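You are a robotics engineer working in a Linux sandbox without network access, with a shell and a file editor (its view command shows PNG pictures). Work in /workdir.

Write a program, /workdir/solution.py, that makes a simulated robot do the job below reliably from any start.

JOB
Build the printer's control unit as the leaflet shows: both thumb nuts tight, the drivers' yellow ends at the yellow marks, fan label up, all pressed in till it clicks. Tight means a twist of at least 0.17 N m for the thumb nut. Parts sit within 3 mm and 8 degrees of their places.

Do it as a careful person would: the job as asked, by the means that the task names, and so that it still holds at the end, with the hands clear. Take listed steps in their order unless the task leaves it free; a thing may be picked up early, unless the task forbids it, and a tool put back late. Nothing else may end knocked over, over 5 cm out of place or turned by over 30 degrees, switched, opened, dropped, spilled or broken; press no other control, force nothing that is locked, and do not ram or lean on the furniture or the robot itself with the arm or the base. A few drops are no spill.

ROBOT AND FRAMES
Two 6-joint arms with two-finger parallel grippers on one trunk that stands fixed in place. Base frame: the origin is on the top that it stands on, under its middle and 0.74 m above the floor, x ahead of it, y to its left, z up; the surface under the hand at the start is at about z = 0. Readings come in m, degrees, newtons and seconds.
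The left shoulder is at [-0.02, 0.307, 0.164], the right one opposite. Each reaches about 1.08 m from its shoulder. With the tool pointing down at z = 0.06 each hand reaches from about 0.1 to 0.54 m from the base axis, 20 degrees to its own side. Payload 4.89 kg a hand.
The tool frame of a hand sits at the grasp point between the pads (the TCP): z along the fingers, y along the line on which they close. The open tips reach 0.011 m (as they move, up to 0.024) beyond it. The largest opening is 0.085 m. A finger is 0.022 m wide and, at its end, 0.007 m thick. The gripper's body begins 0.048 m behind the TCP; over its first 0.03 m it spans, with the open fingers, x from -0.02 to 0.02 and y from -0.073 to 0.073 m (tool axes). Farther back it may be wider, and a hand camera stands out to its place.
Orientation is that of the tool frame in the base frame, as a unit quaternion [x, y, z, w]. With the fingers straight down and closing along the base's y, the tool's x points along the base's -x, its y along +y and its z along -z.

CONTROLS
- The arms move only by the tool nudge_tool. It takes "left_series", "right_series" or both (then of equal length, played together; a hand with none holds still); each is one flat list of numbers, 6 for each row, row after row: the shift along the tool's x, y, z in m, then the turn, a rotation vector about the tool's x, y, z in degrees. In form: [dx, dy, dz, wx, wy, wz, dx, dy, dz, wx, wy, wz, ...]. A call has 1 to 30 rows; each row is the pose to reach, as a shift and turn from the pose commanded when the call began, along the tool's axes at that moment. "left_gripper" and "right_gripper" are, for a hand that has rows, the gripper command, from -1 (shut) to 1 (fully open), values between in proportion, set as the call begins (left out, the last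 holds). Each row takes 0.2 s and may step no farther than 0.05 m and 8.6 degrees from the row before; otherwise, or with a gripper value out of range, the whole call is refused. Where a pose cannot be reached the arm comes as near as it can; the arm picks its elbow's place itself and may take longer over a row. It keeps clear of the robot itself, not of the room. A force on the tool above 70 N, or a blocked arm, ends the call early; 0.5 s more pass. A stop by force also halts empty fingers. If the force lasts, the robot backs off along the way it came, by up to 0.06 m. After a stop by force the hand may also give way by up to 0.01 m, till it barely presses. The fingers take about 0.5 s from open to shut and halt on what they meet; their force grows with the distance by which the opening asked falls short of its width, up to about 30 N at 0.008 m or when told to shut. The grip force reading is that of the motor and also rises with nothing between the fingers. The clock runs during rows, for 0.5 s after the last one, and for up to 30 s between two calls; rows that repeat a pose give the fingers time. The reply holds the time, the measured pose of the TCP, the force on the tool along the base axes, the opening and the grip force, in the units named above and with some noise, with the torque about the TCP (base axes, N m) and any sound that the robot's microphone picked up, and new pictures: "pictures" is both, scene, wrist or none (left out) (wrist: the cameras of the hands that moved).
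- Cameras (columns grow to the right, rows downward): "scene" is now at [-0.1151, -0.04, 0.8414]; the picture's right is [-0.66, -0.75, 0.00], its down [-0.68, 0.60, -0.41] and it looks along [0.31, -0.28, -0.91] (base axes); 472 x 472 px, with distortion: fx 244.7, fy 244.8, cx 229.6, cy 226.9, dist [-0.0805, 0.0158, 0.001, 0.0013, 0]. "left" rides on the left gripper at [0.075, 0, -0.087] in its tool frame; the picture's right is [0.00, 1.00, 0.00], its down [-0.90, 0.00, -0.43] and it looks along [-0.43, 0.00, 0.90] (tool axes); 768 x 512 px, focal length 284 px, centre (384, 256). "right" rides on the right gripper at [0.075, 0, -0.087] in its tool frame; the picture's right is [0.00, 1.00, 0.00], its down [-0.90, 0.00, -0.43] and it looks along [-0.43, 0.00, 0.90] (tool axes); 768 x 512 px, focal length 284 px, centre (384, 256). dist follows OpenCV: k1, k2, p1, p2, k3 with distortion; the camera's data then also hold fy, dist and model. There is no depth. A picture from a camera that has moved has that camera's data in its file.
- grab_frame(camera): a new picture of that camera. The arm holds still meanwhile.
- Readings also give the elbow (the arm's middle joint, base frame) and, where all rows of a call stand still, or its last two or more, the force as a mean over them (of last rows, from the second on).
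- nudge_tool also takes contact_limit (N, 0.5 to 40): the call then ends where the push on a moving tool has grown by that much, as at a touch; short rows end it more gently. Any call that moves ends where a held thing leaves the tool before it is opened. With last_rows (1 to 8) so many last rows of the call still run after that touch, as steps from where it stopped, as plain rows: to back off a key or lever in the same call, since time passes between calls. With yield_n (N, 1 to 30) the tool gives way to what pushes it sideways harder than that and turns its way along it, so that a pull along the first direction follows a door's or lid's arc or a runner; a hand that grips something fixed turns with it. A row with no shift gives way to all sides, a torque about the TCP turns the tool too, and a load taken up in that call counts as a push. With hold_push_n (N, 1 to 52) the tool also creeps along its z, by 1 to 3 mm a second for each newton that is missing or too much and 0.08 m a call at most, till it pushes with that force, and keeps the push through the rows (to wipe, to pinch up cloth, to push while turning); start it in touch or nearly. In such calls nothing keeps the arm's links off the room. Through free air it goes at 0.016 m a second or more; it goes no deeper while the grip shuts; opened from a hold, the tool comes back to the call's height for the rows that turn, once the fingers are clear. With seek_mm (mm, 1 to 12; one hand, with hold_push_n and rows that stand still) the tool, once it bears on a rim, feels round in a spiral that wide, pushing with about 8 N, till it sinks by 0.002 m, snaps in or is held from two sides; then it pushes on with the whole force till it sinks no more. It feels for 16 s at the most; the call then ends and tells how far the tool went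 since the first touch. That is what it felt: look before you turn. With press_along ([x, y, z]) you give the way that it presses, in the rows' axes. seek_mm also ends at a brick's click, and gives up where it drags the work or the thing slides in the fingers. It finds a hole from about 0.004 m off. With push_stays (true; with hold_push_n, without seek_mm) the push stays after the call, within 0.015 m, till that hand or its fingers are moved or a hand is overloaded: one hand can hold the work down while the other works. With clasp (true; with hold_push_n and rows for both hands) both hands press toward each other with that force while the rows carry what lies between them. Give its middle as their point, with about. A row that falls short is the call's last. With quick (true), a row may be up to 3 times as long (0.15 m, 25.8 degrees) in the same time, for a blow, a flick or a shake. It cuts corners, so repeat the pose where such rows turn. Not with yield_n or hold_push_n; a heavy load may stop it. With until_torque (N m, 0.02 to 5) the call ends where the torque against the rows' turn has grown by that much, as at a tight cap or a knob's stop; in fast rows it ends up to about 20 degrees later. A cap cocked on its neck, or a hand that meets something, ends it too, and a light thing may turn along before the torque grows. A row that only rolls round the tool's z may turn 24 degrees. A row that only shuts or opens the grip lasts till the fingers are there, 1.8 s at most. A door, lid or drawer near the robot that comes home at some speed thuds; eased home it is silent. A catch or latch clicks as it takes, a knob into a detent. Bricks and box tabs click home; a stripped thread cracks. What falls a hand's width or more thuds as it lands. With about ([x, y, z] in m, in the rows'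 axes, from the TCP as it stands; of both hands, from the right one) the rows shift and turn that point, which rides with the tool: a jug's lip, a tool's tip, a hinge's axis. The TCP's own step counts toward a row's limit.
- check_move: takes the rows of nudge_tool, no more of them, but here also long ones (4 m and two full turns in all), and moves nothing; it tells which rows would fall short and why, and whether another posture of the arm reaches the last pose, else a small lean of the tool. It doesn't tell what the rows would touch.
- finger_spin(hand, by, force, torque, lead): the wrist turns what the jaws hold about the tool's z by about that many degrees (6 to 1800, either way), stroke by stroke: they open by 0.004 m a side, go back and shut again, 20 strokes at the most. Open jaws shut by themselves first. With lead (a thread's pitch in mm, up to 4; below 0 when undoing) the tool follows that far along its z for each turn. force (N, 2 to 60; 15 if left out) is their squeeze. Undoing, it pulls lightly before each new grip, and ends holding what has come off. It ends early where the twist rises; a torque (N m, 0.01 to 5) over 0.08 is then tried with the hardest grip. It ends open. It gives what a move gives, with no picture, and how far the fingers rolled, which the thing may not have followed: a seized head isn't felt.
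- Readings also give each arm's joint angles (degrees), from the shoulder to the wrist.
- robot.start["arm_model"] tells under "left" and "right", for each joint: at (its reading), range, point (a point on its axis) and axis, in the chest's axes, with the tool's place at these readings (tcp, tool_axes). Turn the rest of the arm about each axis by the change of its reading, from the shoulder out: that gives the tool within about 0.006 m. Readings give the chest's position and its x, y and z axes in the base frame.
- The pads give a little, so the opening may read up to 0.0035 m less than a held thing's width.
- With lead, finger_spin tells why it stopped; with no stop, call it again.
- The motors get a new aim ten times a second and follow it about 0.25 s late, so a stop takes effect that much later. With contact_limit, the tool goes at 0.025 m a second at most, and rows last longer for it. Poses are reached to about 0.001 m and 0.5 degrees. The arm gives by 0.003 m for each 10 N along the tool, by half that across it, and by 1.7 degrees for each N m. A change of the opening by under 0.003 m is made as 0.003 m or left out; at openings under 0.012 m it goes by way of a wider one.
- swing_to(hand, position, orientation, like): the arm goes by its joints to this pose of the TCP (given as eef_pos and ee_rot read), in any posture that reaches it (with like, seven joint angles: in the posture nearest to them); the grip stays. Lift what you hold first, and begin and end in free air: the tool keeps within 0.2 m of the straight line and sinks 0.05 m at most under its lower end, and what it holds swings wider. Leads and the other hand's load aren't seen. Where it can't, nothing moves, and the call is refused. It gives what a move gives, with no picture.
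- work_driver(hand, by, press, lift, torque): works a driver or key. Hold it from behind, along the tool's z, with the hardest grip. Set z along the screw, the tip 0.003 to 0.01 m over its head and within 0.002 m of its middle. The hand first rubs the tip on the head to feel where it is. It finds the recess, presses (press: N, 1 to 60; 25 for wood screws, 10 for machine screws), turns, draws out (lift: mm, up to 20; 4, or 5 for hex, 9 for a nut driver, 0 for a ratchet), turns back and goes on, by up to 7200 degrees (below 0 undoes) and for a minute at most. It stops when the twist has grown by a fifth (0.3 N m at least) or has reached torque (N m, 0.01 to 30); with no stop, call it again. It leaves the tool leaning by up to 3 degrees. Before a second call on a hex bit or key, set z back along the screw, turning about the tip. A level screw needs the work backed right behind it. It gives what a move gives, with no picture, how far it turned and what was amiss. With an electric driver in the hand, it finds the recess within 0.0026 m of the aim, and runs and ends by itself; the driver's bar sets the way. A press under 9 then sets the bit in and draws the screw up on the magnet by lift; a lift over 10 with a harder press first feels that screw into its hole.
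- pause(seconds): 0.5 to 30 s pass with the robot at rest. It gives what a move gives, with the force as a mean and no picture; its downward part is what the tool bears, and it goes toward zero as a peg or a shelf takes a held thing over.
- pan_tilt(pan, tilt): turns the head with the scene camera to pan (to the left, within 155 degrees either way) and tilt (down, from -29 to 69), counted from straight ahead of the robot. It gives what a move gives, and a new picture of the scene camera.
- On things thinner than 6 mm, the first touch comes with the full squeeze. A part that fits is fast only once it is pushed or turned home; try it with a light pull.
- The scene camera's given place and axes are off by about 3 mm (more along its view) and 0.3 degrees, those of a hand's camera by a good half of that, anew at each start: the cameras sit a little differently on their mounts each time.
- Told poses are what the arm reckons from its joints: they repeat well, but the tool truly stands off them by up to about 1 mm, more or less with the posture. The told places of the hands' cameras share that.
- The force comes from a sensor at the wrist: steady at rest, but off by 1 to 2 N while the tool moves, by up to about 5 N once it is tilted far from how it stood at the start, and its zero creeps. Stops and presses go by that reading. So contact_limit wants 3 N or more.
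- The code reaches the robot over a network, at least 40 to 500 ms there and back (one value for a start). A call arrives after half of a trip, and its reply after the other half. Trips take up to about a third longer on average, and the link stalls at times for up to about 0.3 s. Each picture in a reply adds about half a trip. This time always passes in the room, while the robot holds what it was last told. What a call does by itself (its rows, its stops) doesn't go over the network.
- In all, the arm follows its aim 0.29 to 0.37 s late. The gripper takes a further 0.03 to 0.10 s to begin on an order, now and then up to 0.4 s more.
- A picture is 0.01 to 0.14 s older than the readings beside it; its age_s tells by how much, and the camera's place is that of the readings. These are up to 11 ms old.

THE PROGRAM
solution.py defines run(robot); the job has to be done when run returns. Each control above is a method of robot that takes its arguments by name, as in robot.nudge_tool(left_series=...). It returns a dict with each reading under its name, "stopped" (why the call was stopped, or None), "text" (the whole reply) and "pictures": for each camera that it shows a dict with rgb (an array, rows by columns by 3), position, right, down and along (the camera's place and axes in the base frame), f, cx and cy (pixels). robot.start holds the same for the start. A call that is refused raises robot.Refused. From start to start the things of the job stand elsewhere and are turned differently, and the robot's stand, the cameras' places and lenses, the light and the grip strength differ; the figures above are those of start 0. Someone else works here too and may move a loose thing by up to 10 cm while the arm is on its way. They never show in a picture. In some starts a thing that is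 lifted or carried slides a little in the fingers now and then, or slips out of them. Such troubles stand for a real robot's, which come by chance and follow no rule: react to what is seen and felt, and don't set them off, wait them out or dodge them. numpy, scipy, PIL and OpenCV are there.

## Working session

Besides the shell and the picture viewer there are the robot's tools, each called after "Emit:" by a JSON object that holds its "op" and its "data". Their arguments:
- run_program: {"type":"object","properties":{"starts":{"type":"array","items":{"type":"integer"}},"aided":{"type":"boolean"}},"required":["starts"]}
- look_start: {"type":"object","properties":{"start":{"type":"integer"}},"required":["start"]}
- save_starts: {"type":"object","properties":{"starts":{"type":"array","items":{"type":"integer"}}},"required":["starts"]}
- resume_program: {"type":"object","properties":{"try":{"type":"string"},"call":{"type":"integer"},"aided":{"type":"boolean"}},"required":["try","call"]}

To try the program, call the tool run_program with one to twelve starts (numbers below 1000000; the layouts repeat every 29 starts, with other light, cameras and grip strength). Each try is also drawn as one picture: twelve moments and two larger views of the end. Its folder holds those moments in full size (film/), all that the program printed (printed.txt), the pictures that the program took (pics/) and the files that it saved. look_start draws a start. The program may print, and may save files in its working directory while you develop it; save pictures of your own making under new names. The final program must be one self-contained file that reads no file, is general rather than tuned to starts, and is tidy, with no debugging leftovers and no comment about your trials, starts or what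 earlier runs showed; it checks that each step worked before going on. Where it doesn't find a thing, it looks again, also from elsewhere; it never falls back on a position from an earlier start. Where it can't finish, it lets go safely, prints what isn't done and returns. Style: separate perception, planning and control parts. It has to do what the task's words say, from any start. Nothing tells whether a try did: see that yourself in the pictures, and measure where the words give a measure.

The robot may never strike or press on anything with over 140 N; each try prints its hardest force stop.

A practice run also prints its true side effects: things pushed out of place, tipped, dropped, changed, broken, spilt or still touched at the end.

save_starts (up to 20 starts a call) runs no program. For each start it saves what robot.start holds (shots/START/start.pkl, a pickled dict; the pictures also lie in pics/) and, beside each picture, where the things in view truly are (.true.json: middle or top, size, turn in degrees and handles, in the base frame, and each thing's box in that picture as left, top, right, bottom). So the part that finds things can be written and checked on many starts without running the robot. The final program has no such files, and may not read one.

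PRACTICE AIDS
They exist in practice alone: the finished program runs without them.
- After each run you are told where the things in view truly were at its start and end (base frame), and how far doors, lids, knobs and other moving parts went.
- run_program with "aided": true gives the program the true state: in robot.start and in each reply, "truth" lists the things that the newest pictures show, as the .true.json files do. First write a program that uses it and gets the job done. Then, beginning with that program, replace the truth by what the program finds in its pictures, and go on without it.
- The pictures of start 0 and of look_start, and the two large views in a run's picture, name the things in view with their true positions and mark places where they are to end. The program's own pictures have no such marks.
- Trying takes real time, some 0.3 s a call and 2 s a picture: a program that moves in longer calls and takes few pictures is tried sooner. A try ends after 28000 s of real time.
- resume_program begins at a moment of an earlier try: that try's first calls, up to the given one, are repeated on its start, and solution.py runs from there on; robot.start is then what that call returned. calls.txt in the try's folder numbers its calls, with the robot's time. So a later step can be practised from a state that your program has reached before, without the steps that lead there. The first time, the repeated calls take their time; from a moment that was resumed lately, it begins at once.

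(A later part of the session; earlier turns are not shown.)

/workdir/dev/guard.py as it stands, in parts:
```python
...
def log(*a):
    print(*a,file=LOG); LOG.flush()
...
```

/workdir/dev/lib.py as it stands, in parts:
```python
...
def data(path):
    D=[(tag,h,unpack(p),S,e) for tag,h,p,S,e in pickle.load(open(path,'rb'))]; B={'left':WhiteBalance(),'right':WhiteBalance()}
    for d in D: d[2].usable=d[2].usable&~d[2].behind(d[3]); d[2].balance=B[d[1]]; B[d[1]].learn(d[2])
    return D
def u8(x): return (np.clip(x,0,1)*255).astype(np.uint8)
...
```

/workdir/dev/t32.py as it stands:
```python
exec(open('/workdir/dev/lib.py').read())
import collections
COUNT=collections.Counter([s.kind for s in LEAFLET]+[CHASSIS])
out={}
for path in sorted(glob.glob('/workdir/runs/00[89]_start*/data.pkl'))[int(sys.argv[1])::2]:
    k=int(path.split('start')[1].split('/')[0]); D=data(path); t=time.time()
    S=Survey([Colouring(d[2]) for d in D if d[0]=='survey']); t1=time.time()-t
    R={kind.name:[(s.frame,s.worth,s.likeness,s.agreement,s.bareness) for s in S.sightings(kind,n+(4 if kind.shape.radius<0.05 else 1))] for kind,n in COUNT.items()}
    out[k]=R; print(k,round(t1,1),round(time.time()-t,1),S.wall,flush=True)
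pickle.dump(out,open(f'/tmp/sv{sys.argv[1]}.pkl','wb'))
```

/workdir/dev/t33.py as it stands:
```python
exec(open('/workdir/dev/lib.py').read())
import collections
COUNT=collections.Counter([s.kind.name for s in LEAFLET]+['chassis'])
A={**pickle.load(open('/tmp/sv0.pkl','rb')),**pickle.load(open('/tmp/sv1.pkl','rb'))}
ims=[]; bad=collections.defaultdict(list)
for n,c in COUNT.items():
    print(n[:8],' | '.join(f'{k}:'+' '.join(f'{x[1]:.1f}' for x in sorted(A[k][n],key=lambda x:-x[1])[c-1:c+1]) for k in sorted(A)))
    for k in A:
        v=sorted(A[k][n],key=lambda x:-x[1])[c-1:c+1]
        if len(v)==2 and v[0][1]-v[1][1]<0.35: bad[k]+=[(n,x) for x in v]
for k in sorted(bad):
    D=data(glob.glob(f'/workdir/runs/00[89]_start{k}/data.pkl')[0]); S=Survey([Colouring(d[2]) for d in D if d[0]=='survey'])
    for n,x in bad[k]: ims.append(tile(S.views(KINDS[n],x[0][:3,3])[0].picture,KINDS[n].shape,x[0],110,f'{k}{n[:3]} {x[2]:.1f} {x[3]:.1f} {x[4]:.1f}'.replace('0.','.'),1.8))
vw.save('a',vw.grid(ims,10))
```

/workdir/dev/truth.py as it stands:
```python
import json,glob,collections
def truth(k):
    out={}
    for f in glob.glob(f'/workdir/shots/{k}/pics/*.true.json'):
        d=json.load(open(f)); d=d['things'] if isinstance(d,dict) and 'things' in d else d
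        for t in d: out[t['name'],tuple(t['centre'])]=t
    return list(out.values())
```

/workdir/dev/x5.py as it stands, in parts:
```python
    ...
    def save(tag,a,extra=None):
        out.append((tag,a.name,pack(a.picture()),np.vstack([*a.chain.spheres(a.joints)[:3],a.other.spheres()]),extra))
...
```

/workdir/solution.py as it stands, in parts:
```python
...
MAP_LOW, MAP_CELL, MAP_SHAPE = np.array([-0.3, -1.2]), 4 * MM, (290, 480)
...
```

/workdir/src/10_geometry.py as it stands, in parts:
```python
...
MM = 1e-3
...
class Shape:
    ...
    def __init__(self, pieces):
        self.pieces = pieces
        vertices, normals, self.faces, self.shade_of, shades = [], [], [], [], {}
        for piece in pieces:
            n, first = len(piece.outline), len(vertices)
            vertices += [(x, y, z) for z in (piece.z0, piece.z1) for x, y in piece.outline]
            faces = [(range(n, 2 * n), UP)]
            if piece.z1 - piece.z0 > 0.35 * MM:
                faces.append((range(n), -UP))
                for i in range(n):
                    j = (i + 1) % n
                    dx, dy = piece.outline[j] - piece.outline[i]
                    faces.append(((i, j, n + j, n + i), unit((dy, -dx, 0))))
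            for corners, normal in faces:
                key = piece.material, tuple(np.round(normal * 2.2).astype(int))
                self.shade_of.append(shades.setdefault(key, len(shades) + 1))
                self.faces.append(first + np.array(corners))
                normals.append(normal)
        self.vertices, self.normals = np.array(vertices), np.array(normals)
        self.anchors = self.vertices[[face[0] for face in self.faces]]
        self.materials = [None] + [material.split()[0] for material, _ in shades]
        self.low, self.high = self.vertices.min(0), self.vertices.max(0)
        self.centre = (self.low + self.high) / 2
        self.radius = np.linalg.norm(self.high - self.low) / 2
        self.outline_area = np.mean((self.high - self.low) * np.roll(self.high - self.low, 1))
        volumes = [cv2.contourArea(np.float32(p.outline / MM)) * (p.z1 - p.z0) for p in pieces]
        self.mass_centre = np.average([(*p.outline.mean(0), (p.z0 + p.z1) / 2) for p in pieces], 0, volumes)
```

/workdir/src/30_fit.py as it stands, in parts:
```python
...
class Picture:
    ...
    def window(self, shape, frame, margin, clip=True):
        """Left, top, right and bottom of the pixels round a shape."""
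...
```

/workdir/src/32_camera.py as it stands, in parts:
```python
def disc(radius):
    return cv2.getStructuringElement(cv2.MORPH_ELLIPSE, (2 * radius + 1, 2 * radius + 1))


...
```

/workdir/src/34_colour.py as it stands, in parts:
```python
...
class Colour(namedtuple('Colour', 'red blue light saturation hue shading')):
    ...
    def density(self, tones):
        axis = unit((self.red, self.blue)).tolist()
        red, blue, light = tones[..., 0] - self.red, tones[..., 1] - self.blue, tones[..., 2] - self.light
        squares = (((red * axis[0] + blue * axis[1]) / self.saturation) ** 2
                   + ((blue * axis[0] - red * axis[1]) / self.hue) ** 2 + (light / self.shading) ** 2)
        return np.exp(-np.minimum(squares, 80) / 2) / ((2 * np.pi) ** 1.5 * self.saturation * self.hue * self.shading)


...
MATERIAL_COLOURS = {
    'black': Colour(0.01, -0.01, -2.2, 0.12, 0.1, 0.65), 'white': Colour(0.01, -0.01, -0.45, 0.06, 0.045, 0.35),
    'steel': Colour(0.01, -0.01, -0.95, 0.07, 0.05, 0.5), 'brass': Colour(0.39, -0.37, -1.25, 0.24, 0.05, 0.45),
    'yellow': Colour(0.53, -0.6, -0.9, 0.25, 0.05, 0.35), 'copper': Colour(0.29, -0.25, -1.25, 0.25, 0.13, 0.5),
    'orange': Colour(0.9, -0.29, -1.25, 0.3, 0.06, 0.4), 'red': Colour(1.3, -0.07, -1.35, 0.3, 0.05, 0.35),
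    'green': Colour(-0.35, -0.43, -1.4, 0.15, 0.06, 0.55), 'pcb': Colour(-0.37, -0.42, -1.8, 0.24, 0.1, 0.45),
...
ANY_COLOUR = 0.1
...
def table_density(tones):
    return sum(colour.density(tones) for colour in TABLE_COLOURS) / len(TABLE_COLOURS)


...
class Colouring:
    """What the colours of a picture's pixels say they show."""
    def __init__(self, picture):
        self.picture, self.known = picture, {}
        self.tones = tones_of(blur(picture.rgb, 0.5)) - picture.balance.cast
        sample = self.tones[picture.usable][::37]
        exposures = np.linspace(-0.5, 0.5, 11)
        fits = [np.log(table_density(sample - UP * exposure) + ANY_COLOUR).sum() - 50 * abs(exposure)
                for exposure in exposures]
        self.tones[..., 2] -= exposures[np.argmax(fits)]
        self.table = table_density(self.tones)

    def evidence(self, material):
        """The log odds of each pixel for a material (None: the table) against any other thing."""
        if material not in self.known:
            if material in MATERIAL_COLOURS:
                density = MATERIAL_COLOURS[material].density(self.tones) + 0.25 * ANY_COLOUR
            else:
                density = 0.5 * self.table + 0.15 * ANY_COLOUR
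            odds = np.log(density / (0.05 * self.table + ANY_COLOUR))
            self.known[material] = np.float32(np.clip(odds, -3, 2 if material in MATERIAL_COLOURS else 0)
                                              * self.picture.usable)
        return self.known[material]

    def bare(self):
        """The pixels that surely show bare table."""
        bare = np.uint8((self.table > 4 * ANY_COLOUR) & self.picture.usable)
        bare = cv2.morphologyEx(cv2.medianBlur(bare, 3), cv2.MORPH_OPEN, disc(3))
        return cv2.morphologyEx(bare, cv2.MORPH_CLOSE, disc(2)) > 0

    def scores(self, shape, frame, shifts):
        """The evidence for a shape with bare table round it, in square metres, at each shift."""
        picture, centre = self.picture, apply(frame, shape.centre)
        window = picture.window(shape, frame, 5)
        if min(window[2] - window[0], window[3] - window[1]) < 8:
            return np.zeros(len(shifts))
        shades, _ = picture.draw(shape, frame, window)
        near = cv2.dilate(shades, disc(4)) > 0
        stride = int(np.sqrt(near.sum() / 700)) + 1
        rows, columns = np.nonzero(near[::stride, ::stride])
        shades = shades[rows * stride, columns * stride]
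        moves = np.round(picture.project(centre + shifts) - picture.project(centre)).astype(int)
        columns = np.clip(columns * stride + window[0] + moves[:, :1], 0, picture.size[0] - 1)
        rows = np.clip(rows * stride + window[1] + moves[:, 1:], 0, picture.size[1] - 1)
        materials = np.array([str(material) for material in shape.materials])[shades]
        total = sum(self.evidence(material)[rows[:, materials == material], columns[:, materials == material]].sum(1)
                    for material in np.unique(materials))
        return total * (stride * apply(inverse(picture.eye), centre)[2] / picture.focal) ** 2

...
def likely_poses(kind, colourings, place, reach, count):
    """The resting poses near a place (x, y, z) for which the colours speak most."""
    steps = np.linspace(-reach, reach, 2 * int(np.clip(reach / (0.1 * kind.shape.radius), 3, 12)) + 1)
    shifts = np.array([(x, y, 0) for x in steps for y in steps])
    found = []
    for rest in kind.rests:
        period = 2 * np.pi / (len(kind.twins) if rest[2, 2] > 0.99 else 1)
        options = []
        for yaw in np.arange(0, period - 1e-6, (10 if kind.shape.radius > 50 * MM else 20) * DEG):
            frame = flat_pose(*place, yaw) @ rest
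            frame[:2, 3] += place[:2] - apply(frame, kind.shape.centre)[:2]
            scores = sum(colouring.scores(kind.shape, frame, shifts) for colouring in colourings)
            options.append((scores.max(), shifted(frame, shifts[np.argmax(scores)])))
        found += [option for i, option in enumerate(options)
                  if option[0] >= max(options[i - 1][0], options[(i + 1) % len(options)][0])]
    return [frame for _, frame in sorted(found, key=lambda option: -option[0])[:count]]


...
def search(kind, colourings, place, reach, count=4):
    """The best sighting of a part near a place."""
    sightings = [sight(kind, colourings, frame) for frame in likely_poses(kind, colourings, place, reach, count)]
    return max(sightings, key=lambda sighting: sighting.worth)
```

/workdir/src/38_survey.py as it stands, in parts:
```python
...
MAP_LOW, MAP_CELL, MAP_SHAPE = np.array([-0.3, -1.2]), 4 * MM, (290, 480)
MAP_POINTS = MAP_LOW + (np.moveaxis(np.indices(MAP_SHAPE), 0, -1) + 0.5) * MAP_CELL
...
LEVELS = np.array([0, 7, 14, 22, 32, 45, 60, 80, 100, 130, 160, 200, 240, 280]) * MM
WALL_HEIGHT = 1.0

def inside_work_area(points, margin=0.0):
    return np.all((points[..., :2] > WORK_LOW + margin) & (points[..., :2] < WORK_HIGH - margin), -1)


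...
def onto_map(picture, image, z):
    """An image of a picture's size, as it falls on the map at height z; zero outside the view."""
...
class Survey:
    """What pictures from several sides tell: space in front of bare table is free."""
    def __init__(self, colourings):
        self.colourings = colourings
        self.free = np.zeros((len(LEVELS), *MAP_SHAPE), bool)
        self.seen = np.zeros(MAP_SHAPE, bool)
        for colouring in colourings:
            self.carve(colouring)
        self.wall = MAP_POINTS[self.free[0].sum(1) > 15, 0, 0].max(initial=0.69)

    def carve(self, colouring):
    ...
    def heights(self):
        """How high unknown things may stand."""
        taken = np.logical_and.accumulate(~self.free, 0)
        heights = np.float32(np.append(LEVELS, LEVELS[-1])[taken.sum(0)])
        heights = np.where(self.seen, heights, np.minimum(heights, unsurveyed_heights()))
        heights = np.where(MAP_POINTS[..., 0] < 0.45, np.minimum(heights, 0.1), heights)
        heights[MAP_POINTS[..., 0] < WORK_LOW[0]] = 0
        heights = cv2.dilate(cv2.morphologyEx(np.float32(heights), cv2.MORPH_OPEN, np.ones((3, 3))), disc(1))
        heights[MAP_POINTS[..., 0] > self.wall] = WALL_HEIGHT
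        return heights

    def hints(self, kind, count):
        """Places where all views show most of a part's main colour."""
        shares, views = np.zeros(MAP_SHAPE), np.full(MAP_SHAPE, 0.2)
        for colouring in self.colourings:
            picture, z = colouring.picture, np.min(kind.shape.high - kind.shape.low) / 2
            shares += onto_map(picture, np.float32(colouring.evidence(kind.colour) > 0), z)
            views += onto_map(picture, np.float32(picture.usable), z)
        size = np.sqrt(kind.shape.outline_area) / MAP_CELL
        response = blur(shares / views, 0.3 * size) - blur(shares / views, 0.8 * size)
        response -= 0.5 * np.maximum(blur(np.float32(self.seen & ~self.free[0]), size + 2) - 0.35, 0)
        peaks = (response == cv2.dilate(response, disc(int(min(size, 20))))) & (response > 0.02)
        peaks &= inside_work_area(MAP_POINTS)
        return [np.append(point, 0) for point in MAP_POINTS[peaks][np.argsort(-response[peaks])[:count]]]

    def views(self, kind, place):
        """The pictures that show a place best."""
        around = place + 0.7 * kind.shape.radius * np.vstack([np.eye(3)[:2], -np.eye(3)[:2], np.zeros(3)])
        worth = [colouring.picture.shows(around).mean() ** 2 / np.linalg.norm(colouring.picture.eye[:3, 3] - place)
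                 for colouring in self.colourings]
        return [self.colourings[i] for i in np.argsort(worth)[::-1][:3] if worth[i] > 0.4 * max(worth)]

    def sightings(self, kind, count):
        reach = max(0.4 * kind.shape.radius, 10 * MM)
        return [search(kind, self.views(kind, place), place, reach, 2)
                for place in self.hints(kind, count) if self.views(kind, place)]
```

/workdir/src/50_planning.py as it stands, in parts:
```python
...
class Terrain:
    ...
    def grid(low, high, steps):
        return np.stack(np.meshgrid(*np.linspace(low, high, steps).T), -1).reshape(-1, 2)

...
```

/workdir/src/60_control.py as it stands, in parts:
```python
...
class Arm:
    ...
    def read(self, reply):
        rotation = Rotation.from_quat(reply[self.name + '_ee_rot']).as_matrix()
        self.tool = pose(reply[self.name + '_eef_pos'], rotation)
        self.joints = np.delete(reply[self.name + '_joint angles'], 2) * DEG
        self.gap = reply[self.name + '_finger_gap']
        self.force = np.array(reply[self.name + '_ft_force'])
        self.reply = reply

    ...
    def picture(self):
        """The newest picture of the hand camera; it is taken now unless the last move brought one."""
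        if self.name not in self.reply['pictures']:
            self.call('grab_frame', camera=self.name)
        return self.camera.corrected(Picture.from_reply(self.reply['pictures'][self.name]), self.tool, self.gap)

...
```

View /workdir/v/a.png

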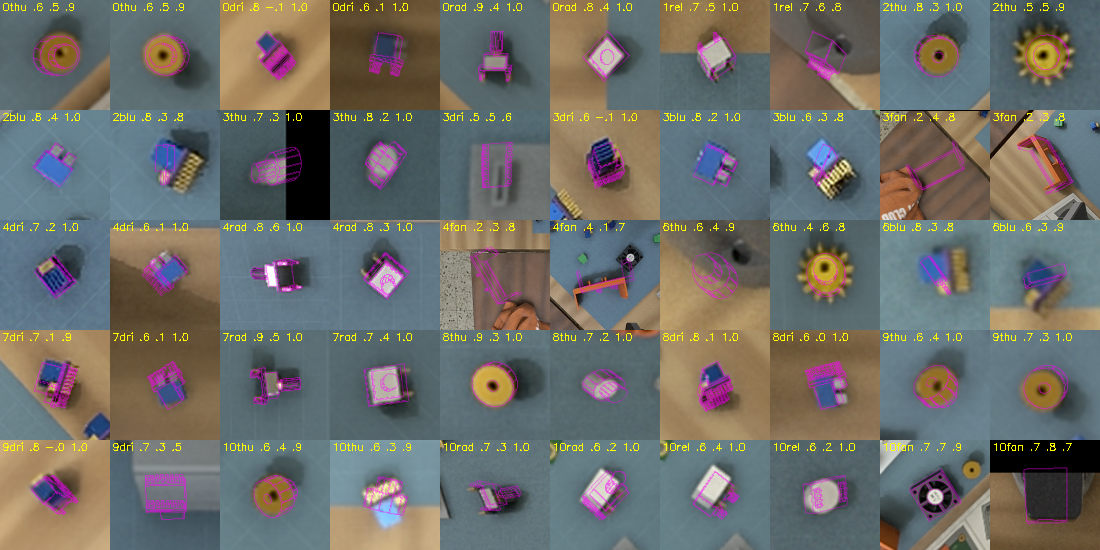

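```bash
cd /workdir && python - <<'E'
p='/workdir/src/34_colour.py'; s=open(p).read()
a=s.index("        self.table = table_density(self.tones)\n"); b=s.index("    def bare(self)")
s=s[:a]+'''        self.table = table_density(self.tones)
        self.anything = (0.2 * self.table + ANY_COLOUR
                         + sum(colour.density(self.tones) for colour in MATERIAL_COLOURS.values()) / 16)

    def evidence(self, material):
        """The log odds of each pixel for a material against all else; for the table they are at most 0."""
        if material not in self.known:
            if material in MATERIAL_COLOURS:
                odds = np.log((MATERIAL_COLOURS[material].density(self.tones) + ANY_COLOUR / 4) / self.anything)
                odds = np.clip(odds, np.where(self.table > 4 * ANY_COLOUR, -2.5, -1.2), 2)
            else:
                odds = np.clip(np.log((self.table + 1e-9) / self.anything), -1.8, 0)
            self.known[material] = np.float32(odds * self.picture.usable)
        return self.known[material]

'''+s[b:]
s=s.replace("int(np.clip(reach / (0.1 * kind.shape.radius), 3, 12))","int(min(reach / (1.6 * MM), 12))")
open(p,'w').write(s)
p='/workdir/src/38_survey.py'; s=open(p).read()
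s=s.replace("""        self.wall = MAP_POINTS[self.free[0].sum(1) > 15, 0, 0].max(initial=0.69)
""","""        depths, bare = MAP_POINTS[:, 0, 0], self.free[0, :, inside_work_area(MAP_POINTS).any(0)].sum(0)
        ended = (depths > 0.68) & (bare <= 0.6 * np.interp(0.66, depths, bare))
        self.wall = depths[ended].min(initial=0.76)
""")
s=s.replace("""        heights = cv2.dilate(cv2.morphologyEx(np.float32(heights), cv2.MORPH_OPEN, np.ones((3, 3))), disc(1))
""","""        heights = cv2.morphologyEx(np.float32(heights), cv2.MORPH_OPEN, np.ones((3, 3)))
        heights = np.maximum(heights, cv2.morphologyEx(heights * (heights > 0.11), cv2.MORPH_CLOSE, disc(8)))
""")
s=s.replace("colouring.evidence(kind.colour) > 0)","colouring.evidence(kind.colour) > 0.5)")
s=s.replace("shares += onto_map(picture, np.float32(colouring.evidence(kind.colour) > 0.5), z)","shares += onto_map(picture, np.float32(colouring.evidence(kind.colour) > 0.5), z) * ~self.free[0]")
open(p,'w').write(s)
E
sed -i 's/n+(4 if kind.shape.radius<0.05 else 1)/n+(3 if kind.shape.radius<0.05 else 1)/' dev/t32.py
export OMP_NUM_THREADS=1; (timeout 550 python dev/t32.py 0 & timeout 550 python dev/t32.py 1; wait) | tr '\n' ';' | cut -c1-300; echo; python dev/t33.py
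```

```text
1 1.3 50.6 0.702;0 1.5 59.3 0.75;2 1.9 66.3 0.75;10 2.2 67.4 0.746;4 2.3 78.5 0.75;3 2.1 87.2 0.75;7 4.0 101.2 0.702;6 3.6 100.9 0.75;9 3.6 105.2 0.746;8 3.8 101.8 0.75;

board 0:2.1 0.1 | 1:2.0 -0.1 | 2:1.7 0.7 | 3:2.2 -0.0 | 4:2.1 0.1 | 6:2.1 0.1 | 7:2.1 -0.1 | 8:2.2 0.1 | 9:1.9 0.1 | 10:1.9 0.6
thumb nu 0:1.4 1.4 | 1:1.7 1.7 | 2:1.6 1.4 | 3:2.0 1.4 | 4:2.1 1.6 | 6:1.8 1.8 | 7:1.9 1.8 | 8:1.8 1.6 | 9:1.9 1.8 | 10:1.5 1.4
driver 0:1.5 1.4 | 1:1.7 1.3 | 2:1.0 1.0 | 3:1.4 1.1 | 4:1.8 1.5 | 6:2.0 1.2 | 7:1.6 1.4 | 8:1.7 1.4 | 9:1.6 1.3 | 10:1.3 1.0
radio 0:1.4 1.3 | 1:1.6 1.3 | 2:1.3 1.3 | 3:1.3 1.1 | 4:1.4 1.2 | 6:1.5 1.4 | 7:1.4 1.3 | 8:1.4 1.3 | 9:1.4 1.3 | 10:1.7 1.5
relay 0:2.2 1.7 | 1:2.0 1.4 | 2:2.3 1.5 | 3:2.3 1.8 | 4:2.4 1.5 | 6:2.4 1.7 | 7:2.5 1.5 | 8:2.4 1.8 | 9:2.1 1.7 | 10:1.7 1.6
terminal 0:2.2 1.3 | 1:2.0 1.5 | 2:2.1 1.7 | 3:2.1 1.5 | 4:2.2 1.5 | 6:2.0 1.5 | 7:2.0 1.0 | 8:2.0 1.6 | 9:2.0 1.4 | 10:2.2 1.6
red fuse 0:2.0 0.9 | 1:2.1 0.9 | 2:2.0 0.8 | 3:2.4 1.1 | 4:2.1 0.7 | 6:2.2 0.9 | 7:2.2 0.8 | 8:2.3 1.1 | 9:1.9 0.8 | 10:2.0 0.9
blue fus 0:1.8 1.8 | 1:2.2 1.6 | 2:2.1 1.8 | 3:1.9 1.6 | 4:2.2 1.5 | 6:1.9 1.7 | 7:2.2 1.6 | 8:2.2 1.7 | 9:2.2 1.8 | 10:2.2 1.8
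fan brid 0:2.5 0.4 | 1:1.4 1.3 | 2:2.3 0.4 | 3:1.5 1.3 | 4:1.3 1.2 | 6:2.4 0.5 | 7:1.5 1.3 | 8:1.4 1.3 | 9:1.6 0.4 | 10:2.3 0.5
fan 0:2.3 1.4 | 1:2.3 1.7 | 2:2.4 1.1 | 3:2.4 1.0 | 4:2.4 1.2 | 6:2.5 1.5 | 7:2.5 1.0 | 8:2.4 1.9 | 9:2.3 1.0 | 10:2.1 1.2
chassis 0:2.2 1.3 | 1:2.5 0.8 | 2:2.5 1.0 | 3:2.5 1.0 | 4:2.1 1.3 | 6:2.6 1.2 | 7:2.3 0.9 | 8:2.5 0.9 | 9:2.5 1.2 | 10:2.6 1.0
```

View /workdir/v/a.png

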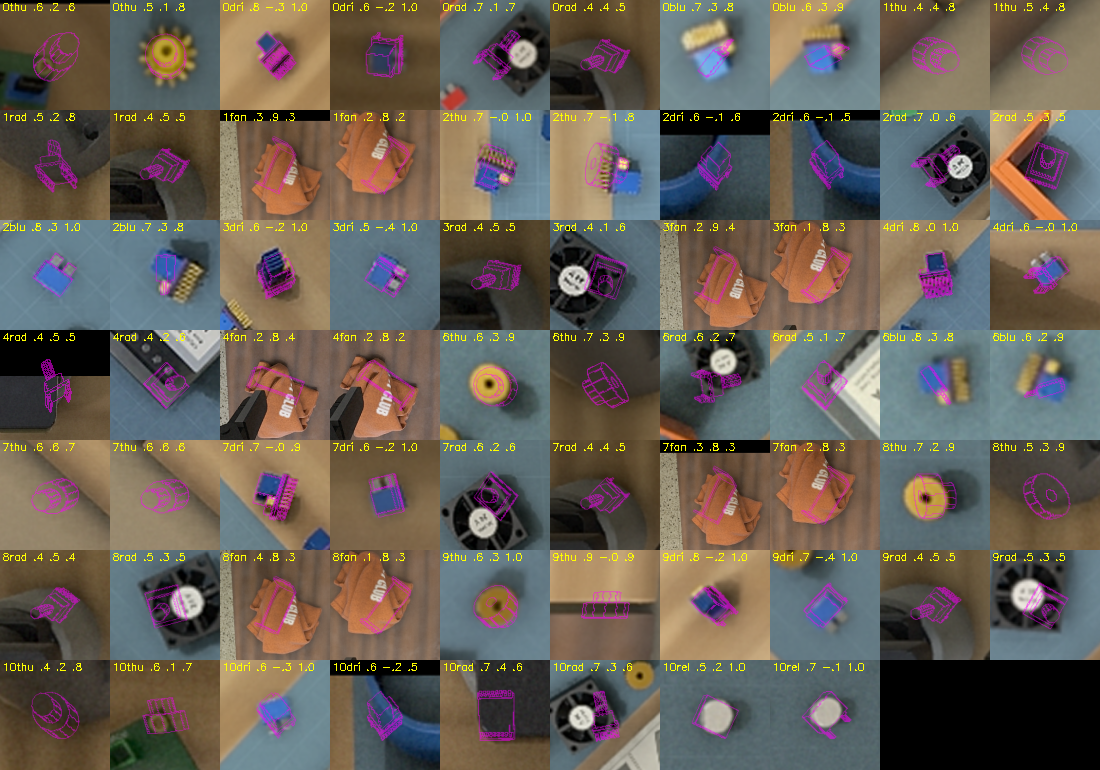

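```bash
cd /workdir && cat > dev/t36.py <<'E'
exec(open('/workdir/dev/lib.py').read())
import collections
R=collections.defaultdict(list); maps=[]
for path in sorted(glob.glob('/workdir/runs/00[89]_start*/data.pkl')):
    k=int(path.split('start')[1].split('/')[0]); D=data(path); S=Survey([Colouring(d[2]) for d in D if d[0]=='survey'])
    h=S.heights(); raw=~S.free[0]; m=cv2.morphologyEx(np.uint8(raw),cv2.MORPH_OPEN,np.ones((2,2)))
    n,L=cv2.connectedComponents(m,connectivity=4)
    im=np.uint8(cv2.applyColorMap(u8((h/0.28)**0.5),cv2.COLORMAP_TURBO)[...,::-1]*(h>0)[...,None]); im[raw&(h==0)]=255
    for t in truth(k):
        c=np.int32((np.array(t['centre'][:2])-MAP_LOW)/MAP_CELL)
        if not(0<=c[1]<480) or t['name'] not in('stepper driver','terminal block','blade fuse','relay','radio module','thumb nut','fan bridge','board fan','control board','controller chassis'): continue
        w=L[c[0]-2:c[0]+3,c[1]-2:c[1]+3]; l=w.max() if L[tuple(c)]==0 else L[tuple(c)]
        if l==0: R[t['name']].append((k,0,0)); continue
        (cx,cy),sz,_=cv2.minAreaRect(np.float32(np.argwhere(L==l))); R[t['name']].append((k,int(max(sz)*4+4),int(min(sz)*4+4)))
    if k in(1,4,6,10): maps.append(im[60:270,30:450][::-1,::-1])
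for n,v in R.items():
    a=np.array(v); med=np.median(a[:,1:],0); print(n,len(v),med,'odd',[x for x in v if abs(x[1]-med[0])>12 or abs(x[2]-med[1])>12])
vw.save('a',cv2.resize(vw.grid(maps,2),None,fx=1.5,fy=1.5,interpolation=0))
E
python dev/t36.py
```

```text
controller chassis 10 [300. 148.] odd [(4, 1920, 588), (8, 282, 147)]
control board 10 [175.  105.5] odd []
stepper driver 41 [24. 18.] odd [(3, 0, 0), (4, 8, 8)]
terminal block 29 [21. 20.] odd []
blade fuse 17 [20. 16.] odd []
relay 10 [20. 16.] odd []
radio module 10 [8. 8.] odd [(3, 26, 12)]
thumb nut 20 [16. 12.] odd [(10, 0, 0), (10, 0, 0)]
fan bridge 5 [133.  47.] odd [(0, 84, 52), (1, 0, 0), (6, 142, 62)]
board fan 3 [46. 41.] odd []
```

View /workdir/v/a.png

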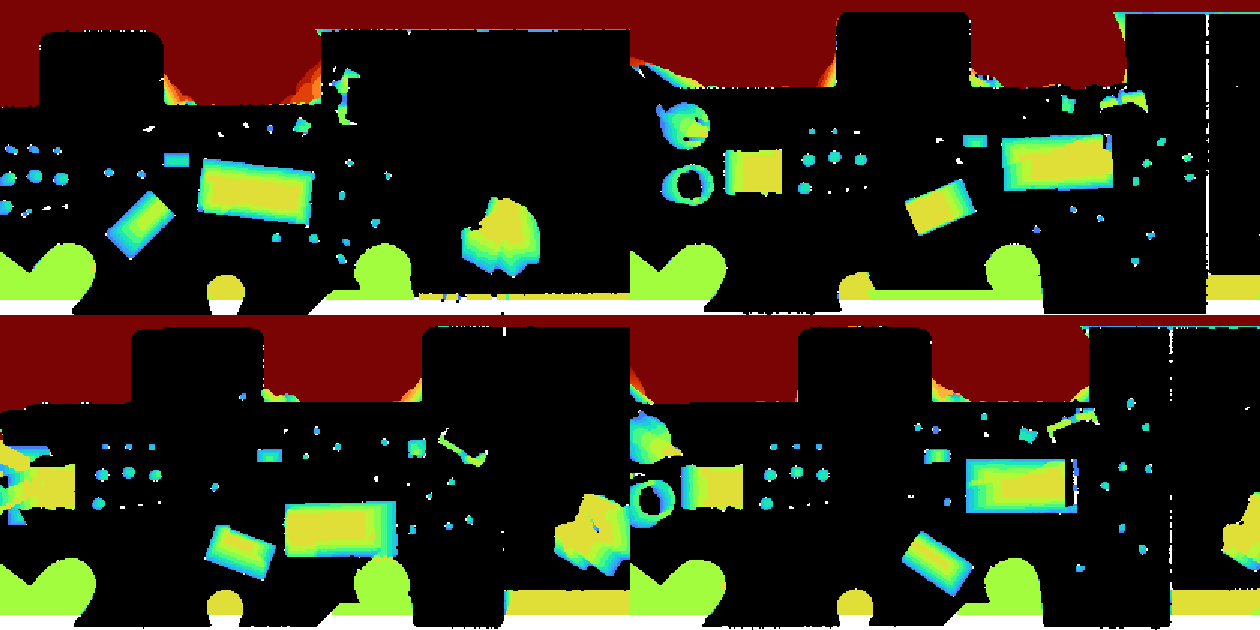

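```bash
cd /workdir && python - <<'E'
p='/workdir/src/38_survey.py'; s=open(p).read()
s=s.replace("""        taken = np.logical_and.accumulate(~self.free, 0)
        heights = np.float32(np.append(LEVELS, LEVELS[-1])[taken.sum(0)])
""","""        taken = ~self.free
        taken[:OVERHANG] = np.logical_or.accumulate(taken[OVERHANG - 1::-1], 0)[::-1]
        heights = np.append(LEVELS, LEVELS[-1])[np.logical_and.accumulate(taken, 0).sum(0)]
""")
s=s.replace("WALL_HEIGHT = 1.0","OVERHANG, WALL_HEIGHT = 3, 1.0")
a=s.index("    def hints("); b=s.index("    def views(")
s=s[:a]+'''    def hints(self, kind):
        """The middles of the heaps that have a part's size, those with most of its colour first."""
        shares, views = np.zeros(MAP_SHAPE), np.full(MAP_SHAPE, 0.01)
        for colouring in self.colourings:
            shares += onto_map(colouring.picture, np.float32(colouring.evidence(kind.colour) > 0), LEVELS[1])
            views += onto_map(colouring.picture, np.float32(colouring.picture.usable), LEVELS[1])
        taken = np.uint8(~self.free[:OVERHANG].all(0) & self.seen & inside_work_area(MAP_POINTS))
        sizes, found = np.sort(kind.shape.high - kind.shape.low), []
        for neck in (2, 4, 6):
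            labels, _ = ndimage.label(ndimage.binary_opening(taken, np.ones((neck, neck))))
            for label, cells in ndimage.value_indices(labels, ignore_value=0).items():
                centre, sides, _ = cv2.minAreaRect(np.float32(MAP_POINTS[cells]))
                share = np.mean(shares[cells] / views[cells])
                if (0.5 * sizes[2] < max(sides) + MAP_CELL < 1.15 * sizes[2] + 30 * MM and share > 0.03
                        and min(sides) < 1.15 * sizes[1] + 25 * MM
                        and all(np.linalg.norm(centre - place[:2]) > 0.4 * sizes[2] for _, place in found)):
                    found.append((share, np.append(centre, 0)))
        return [place for _, place in sorted(found, key=lambda entry: -entry[0])]

'''+s[b:]
s=s.replace("for label, cells in ndimage.value_indices(labels, ignore_value=0).items():","for cells in ndimage.value_indices(labels, ignore_value=0).values():")
s=s.replace("""        reach = max(0.4 * kind.shape.radius, 10 * MM)
        return [search(kind, self.views(kind, place), place, reach, 2)
                for place in self.hints(kind, count) if self.views(kind, place)]""","""        reach = np.clip(0.3 * kind.shape.radius, 7 * MM, 25 * MM)
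        return [search(kind, self.views(kind, place), place, reach, 2)
                for place in self.hints(kind)[:count] if self.views(kind, place)]""")
open(p,'w').write(s)
p='/workdir/src/34_colour.py'; s=open(p).read()
s=s.replace("return cv2.morphologyEx(bare, cv2.MORPH_CLOSE, disc(2)) > 0","return cv2.erode(cv2.dilate(bare, disc(2)), disc(3)) > 0")
s=s.replace("near.sum() / 700","near.sum() / 450").replace("int(min(reach / (1.6 * MM), 12))","int(min(reach / (1.7 * MM), 8))")
s=s.replace("""        columns = np.clip(columns * stride + window[0] + moves[:, :1], 0, picture.size[0] - 1)
        rows = np.clip(rows * stride + window[1] + moves[:, 1:], 0, picture.size[1] - 1)
        materials = np.array([str(material) for material in shape.materials])[shades]
        total = sum(self.evidence(material)[rows[:, materials == material], columns[:, materials == material]].sum(1)
                    for material in np.unique(materials))
""","""        columns = np.clip(columns[:, None] * stride + window[0] + moves[:, 0], 0, picture.size[0] - 1)
        rows = np.clip(rows[:, None] * stride + window[1] + moves[:, 1], 0, picture.size[1] - 1)
        pixels, materials = rows * picture.size[0] + columns, shape.materials[shades]
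        total = sum(self.evidence(material).take(pixels[materials == material]).sum(0) for material in set(materials))
""")
s=s.replace("""        materials = np.array([str(material) for material in shape.materials])
        values = [self.evidence(material)[cut][(materials == material)[shades] & usable]
                  for material in set(materials) & set(MATERIAL_COLOURS)]""","""        values = [self.evidence(material)[cut][(shape.materials == material)[shades] & usable]
                  for material in set(shape.materials) & set(MATERIAL_COLOURS)]""")
open(p,'w').write(s)
p='/workdir/src/10_geometry.py'; s=open(p).read()
s=s.replace("self.materials = [None] + [material.split()[0] for material, _ in shades]","self.materials = np.array(['open'] + [material.split()[0] for material, _ in shades])")
s=s.replace("""        self.outline_area = np.mean((self.high - self.low) * np.roll(self.high - self.low, 1))
""","")
open(p,'w').write(s)
E
export OMP_NUM_THREADS=1; (timeout 550 python dev/t32.py 0 & timeout 550 python dev/t32.py 1; wait) | tr '\n' ';' | cut -c1-300; echo; python dev/t33.py
```

```text
1 3.3 46.3 0.698;0 3.9 54.5 0.746;2 2.8 49.3 0.75;10 3.7 48.6 0.746;4 1.2 26.4 0.75;3 2.0 34.8 0.75;7 2.1 30.6 0.702;6 1.8 27.6 0.75;9 1.1 21.4 0.746;8 0.8 15.3 0.75;

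board 0:2.1 | 1:2.0 | 2:1.7 0.7 | 3:2.2 | 4:2.1 | 6:2.1 -0.1 | 7:2.2 | 8:2.2 | 9:1.9 -0.1 | 10:1.9 0.7
thumb nu 0:1.9 1.7 | 1:2.2 1.7 | 2:1.7 1.7 | 3:1.9 1.9 | 4:2.1 1.6 | 6:1.8 1.7 | 7:2.2 1.7 | 8:1.8 1.8 | 9:1.9 1.8 | 10:1.9 1.4
driver 0:1.5 1.4 | 1:1.7 1.2 | 2:2.0 1.2 | 3:1.4 1.2 | 4:1.8 1.5 | 6:2.0 1.3 | 7:1.6 1.4 | 8:1.7 1.4 | 9:1.6 1.3 | 10:1.8 1.3
radio 0:2.0 1.6 | 1:2.1 1.9 | 2:2.0 1.9 | 3:1.8 1.6 | 4:2.0 1.9 | 6:2.2 1.8 | 7:2.1 1.8 | 8:1.9 1.3 | 9:2.1 1.9 | 10:1.9 1.7
relay 0:2.2 1.7 | 1:2.0 1.5 | 2:2.3 1.6 | 3:2.3 1.8 | 4:1.5 1.4 | 6:2.4 1.7 | 7:2.5 1.6 | 8:2.4 1.8 | 9:2.1 1.8 | 10:1.6 1.6
terminal 0:2.0 1.2 | 1:2.0 | 2:2.1 | 3:2.1 | 4:2.2 | 6:2.0 | 7:2.0 | 8:2.0 | 9:2.0 1.1 | 10:2.2
red fuse 0:1.9 0.9 | 1:2.1 | 2:2.0 | 3:2.3 | 4:2.1 | 6:2.2 0.8 | 7:2.2 | 8:2.2 | 9:1.9 | 10:2.0 0.8
blue fus 0:2.0 1.8 | 1:2.1 1.6 | 2:2.1 1.8 | 3:1.9 1.6 | 4:2.2 1.5 | 6:2.3 1.8 | 7:2.2 1.6 | 8:2.2 1.6 | 9:2.2 1.8 | 10:2.2 1.8
fan brid 0:2.5 1.5 | 1:2.3 | 2:2.3 | 3:2.5 | 4:2.4 | 6:2.4 1.4 | 7:2.4 | 8:2.4 | 9:1.5 1.4 | 10:2.3 0.1
fan 0:2.3 1.7 | 1:2.3 1.7 | 2:2.4 1.7 | 3:2.4 1.7 | 4:2.4 1.7 | 6:2.5 1.7 | 7:2.5 1.7 | 8:2.4 1.8 | 9:2.3 1.7 | 10:2.1 1.7
chassis 0:2.6 1.1 | 1:2.4 1.3 | 2:2.6 0.7 | 3:2.5 0.8 | 4:2.1 1.2 | 6:2.6 0.9 | 7:2.3 0.1 | 8:2.5 0.7 | 9:2.5 1.0 | 10:2.6 0.7
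```

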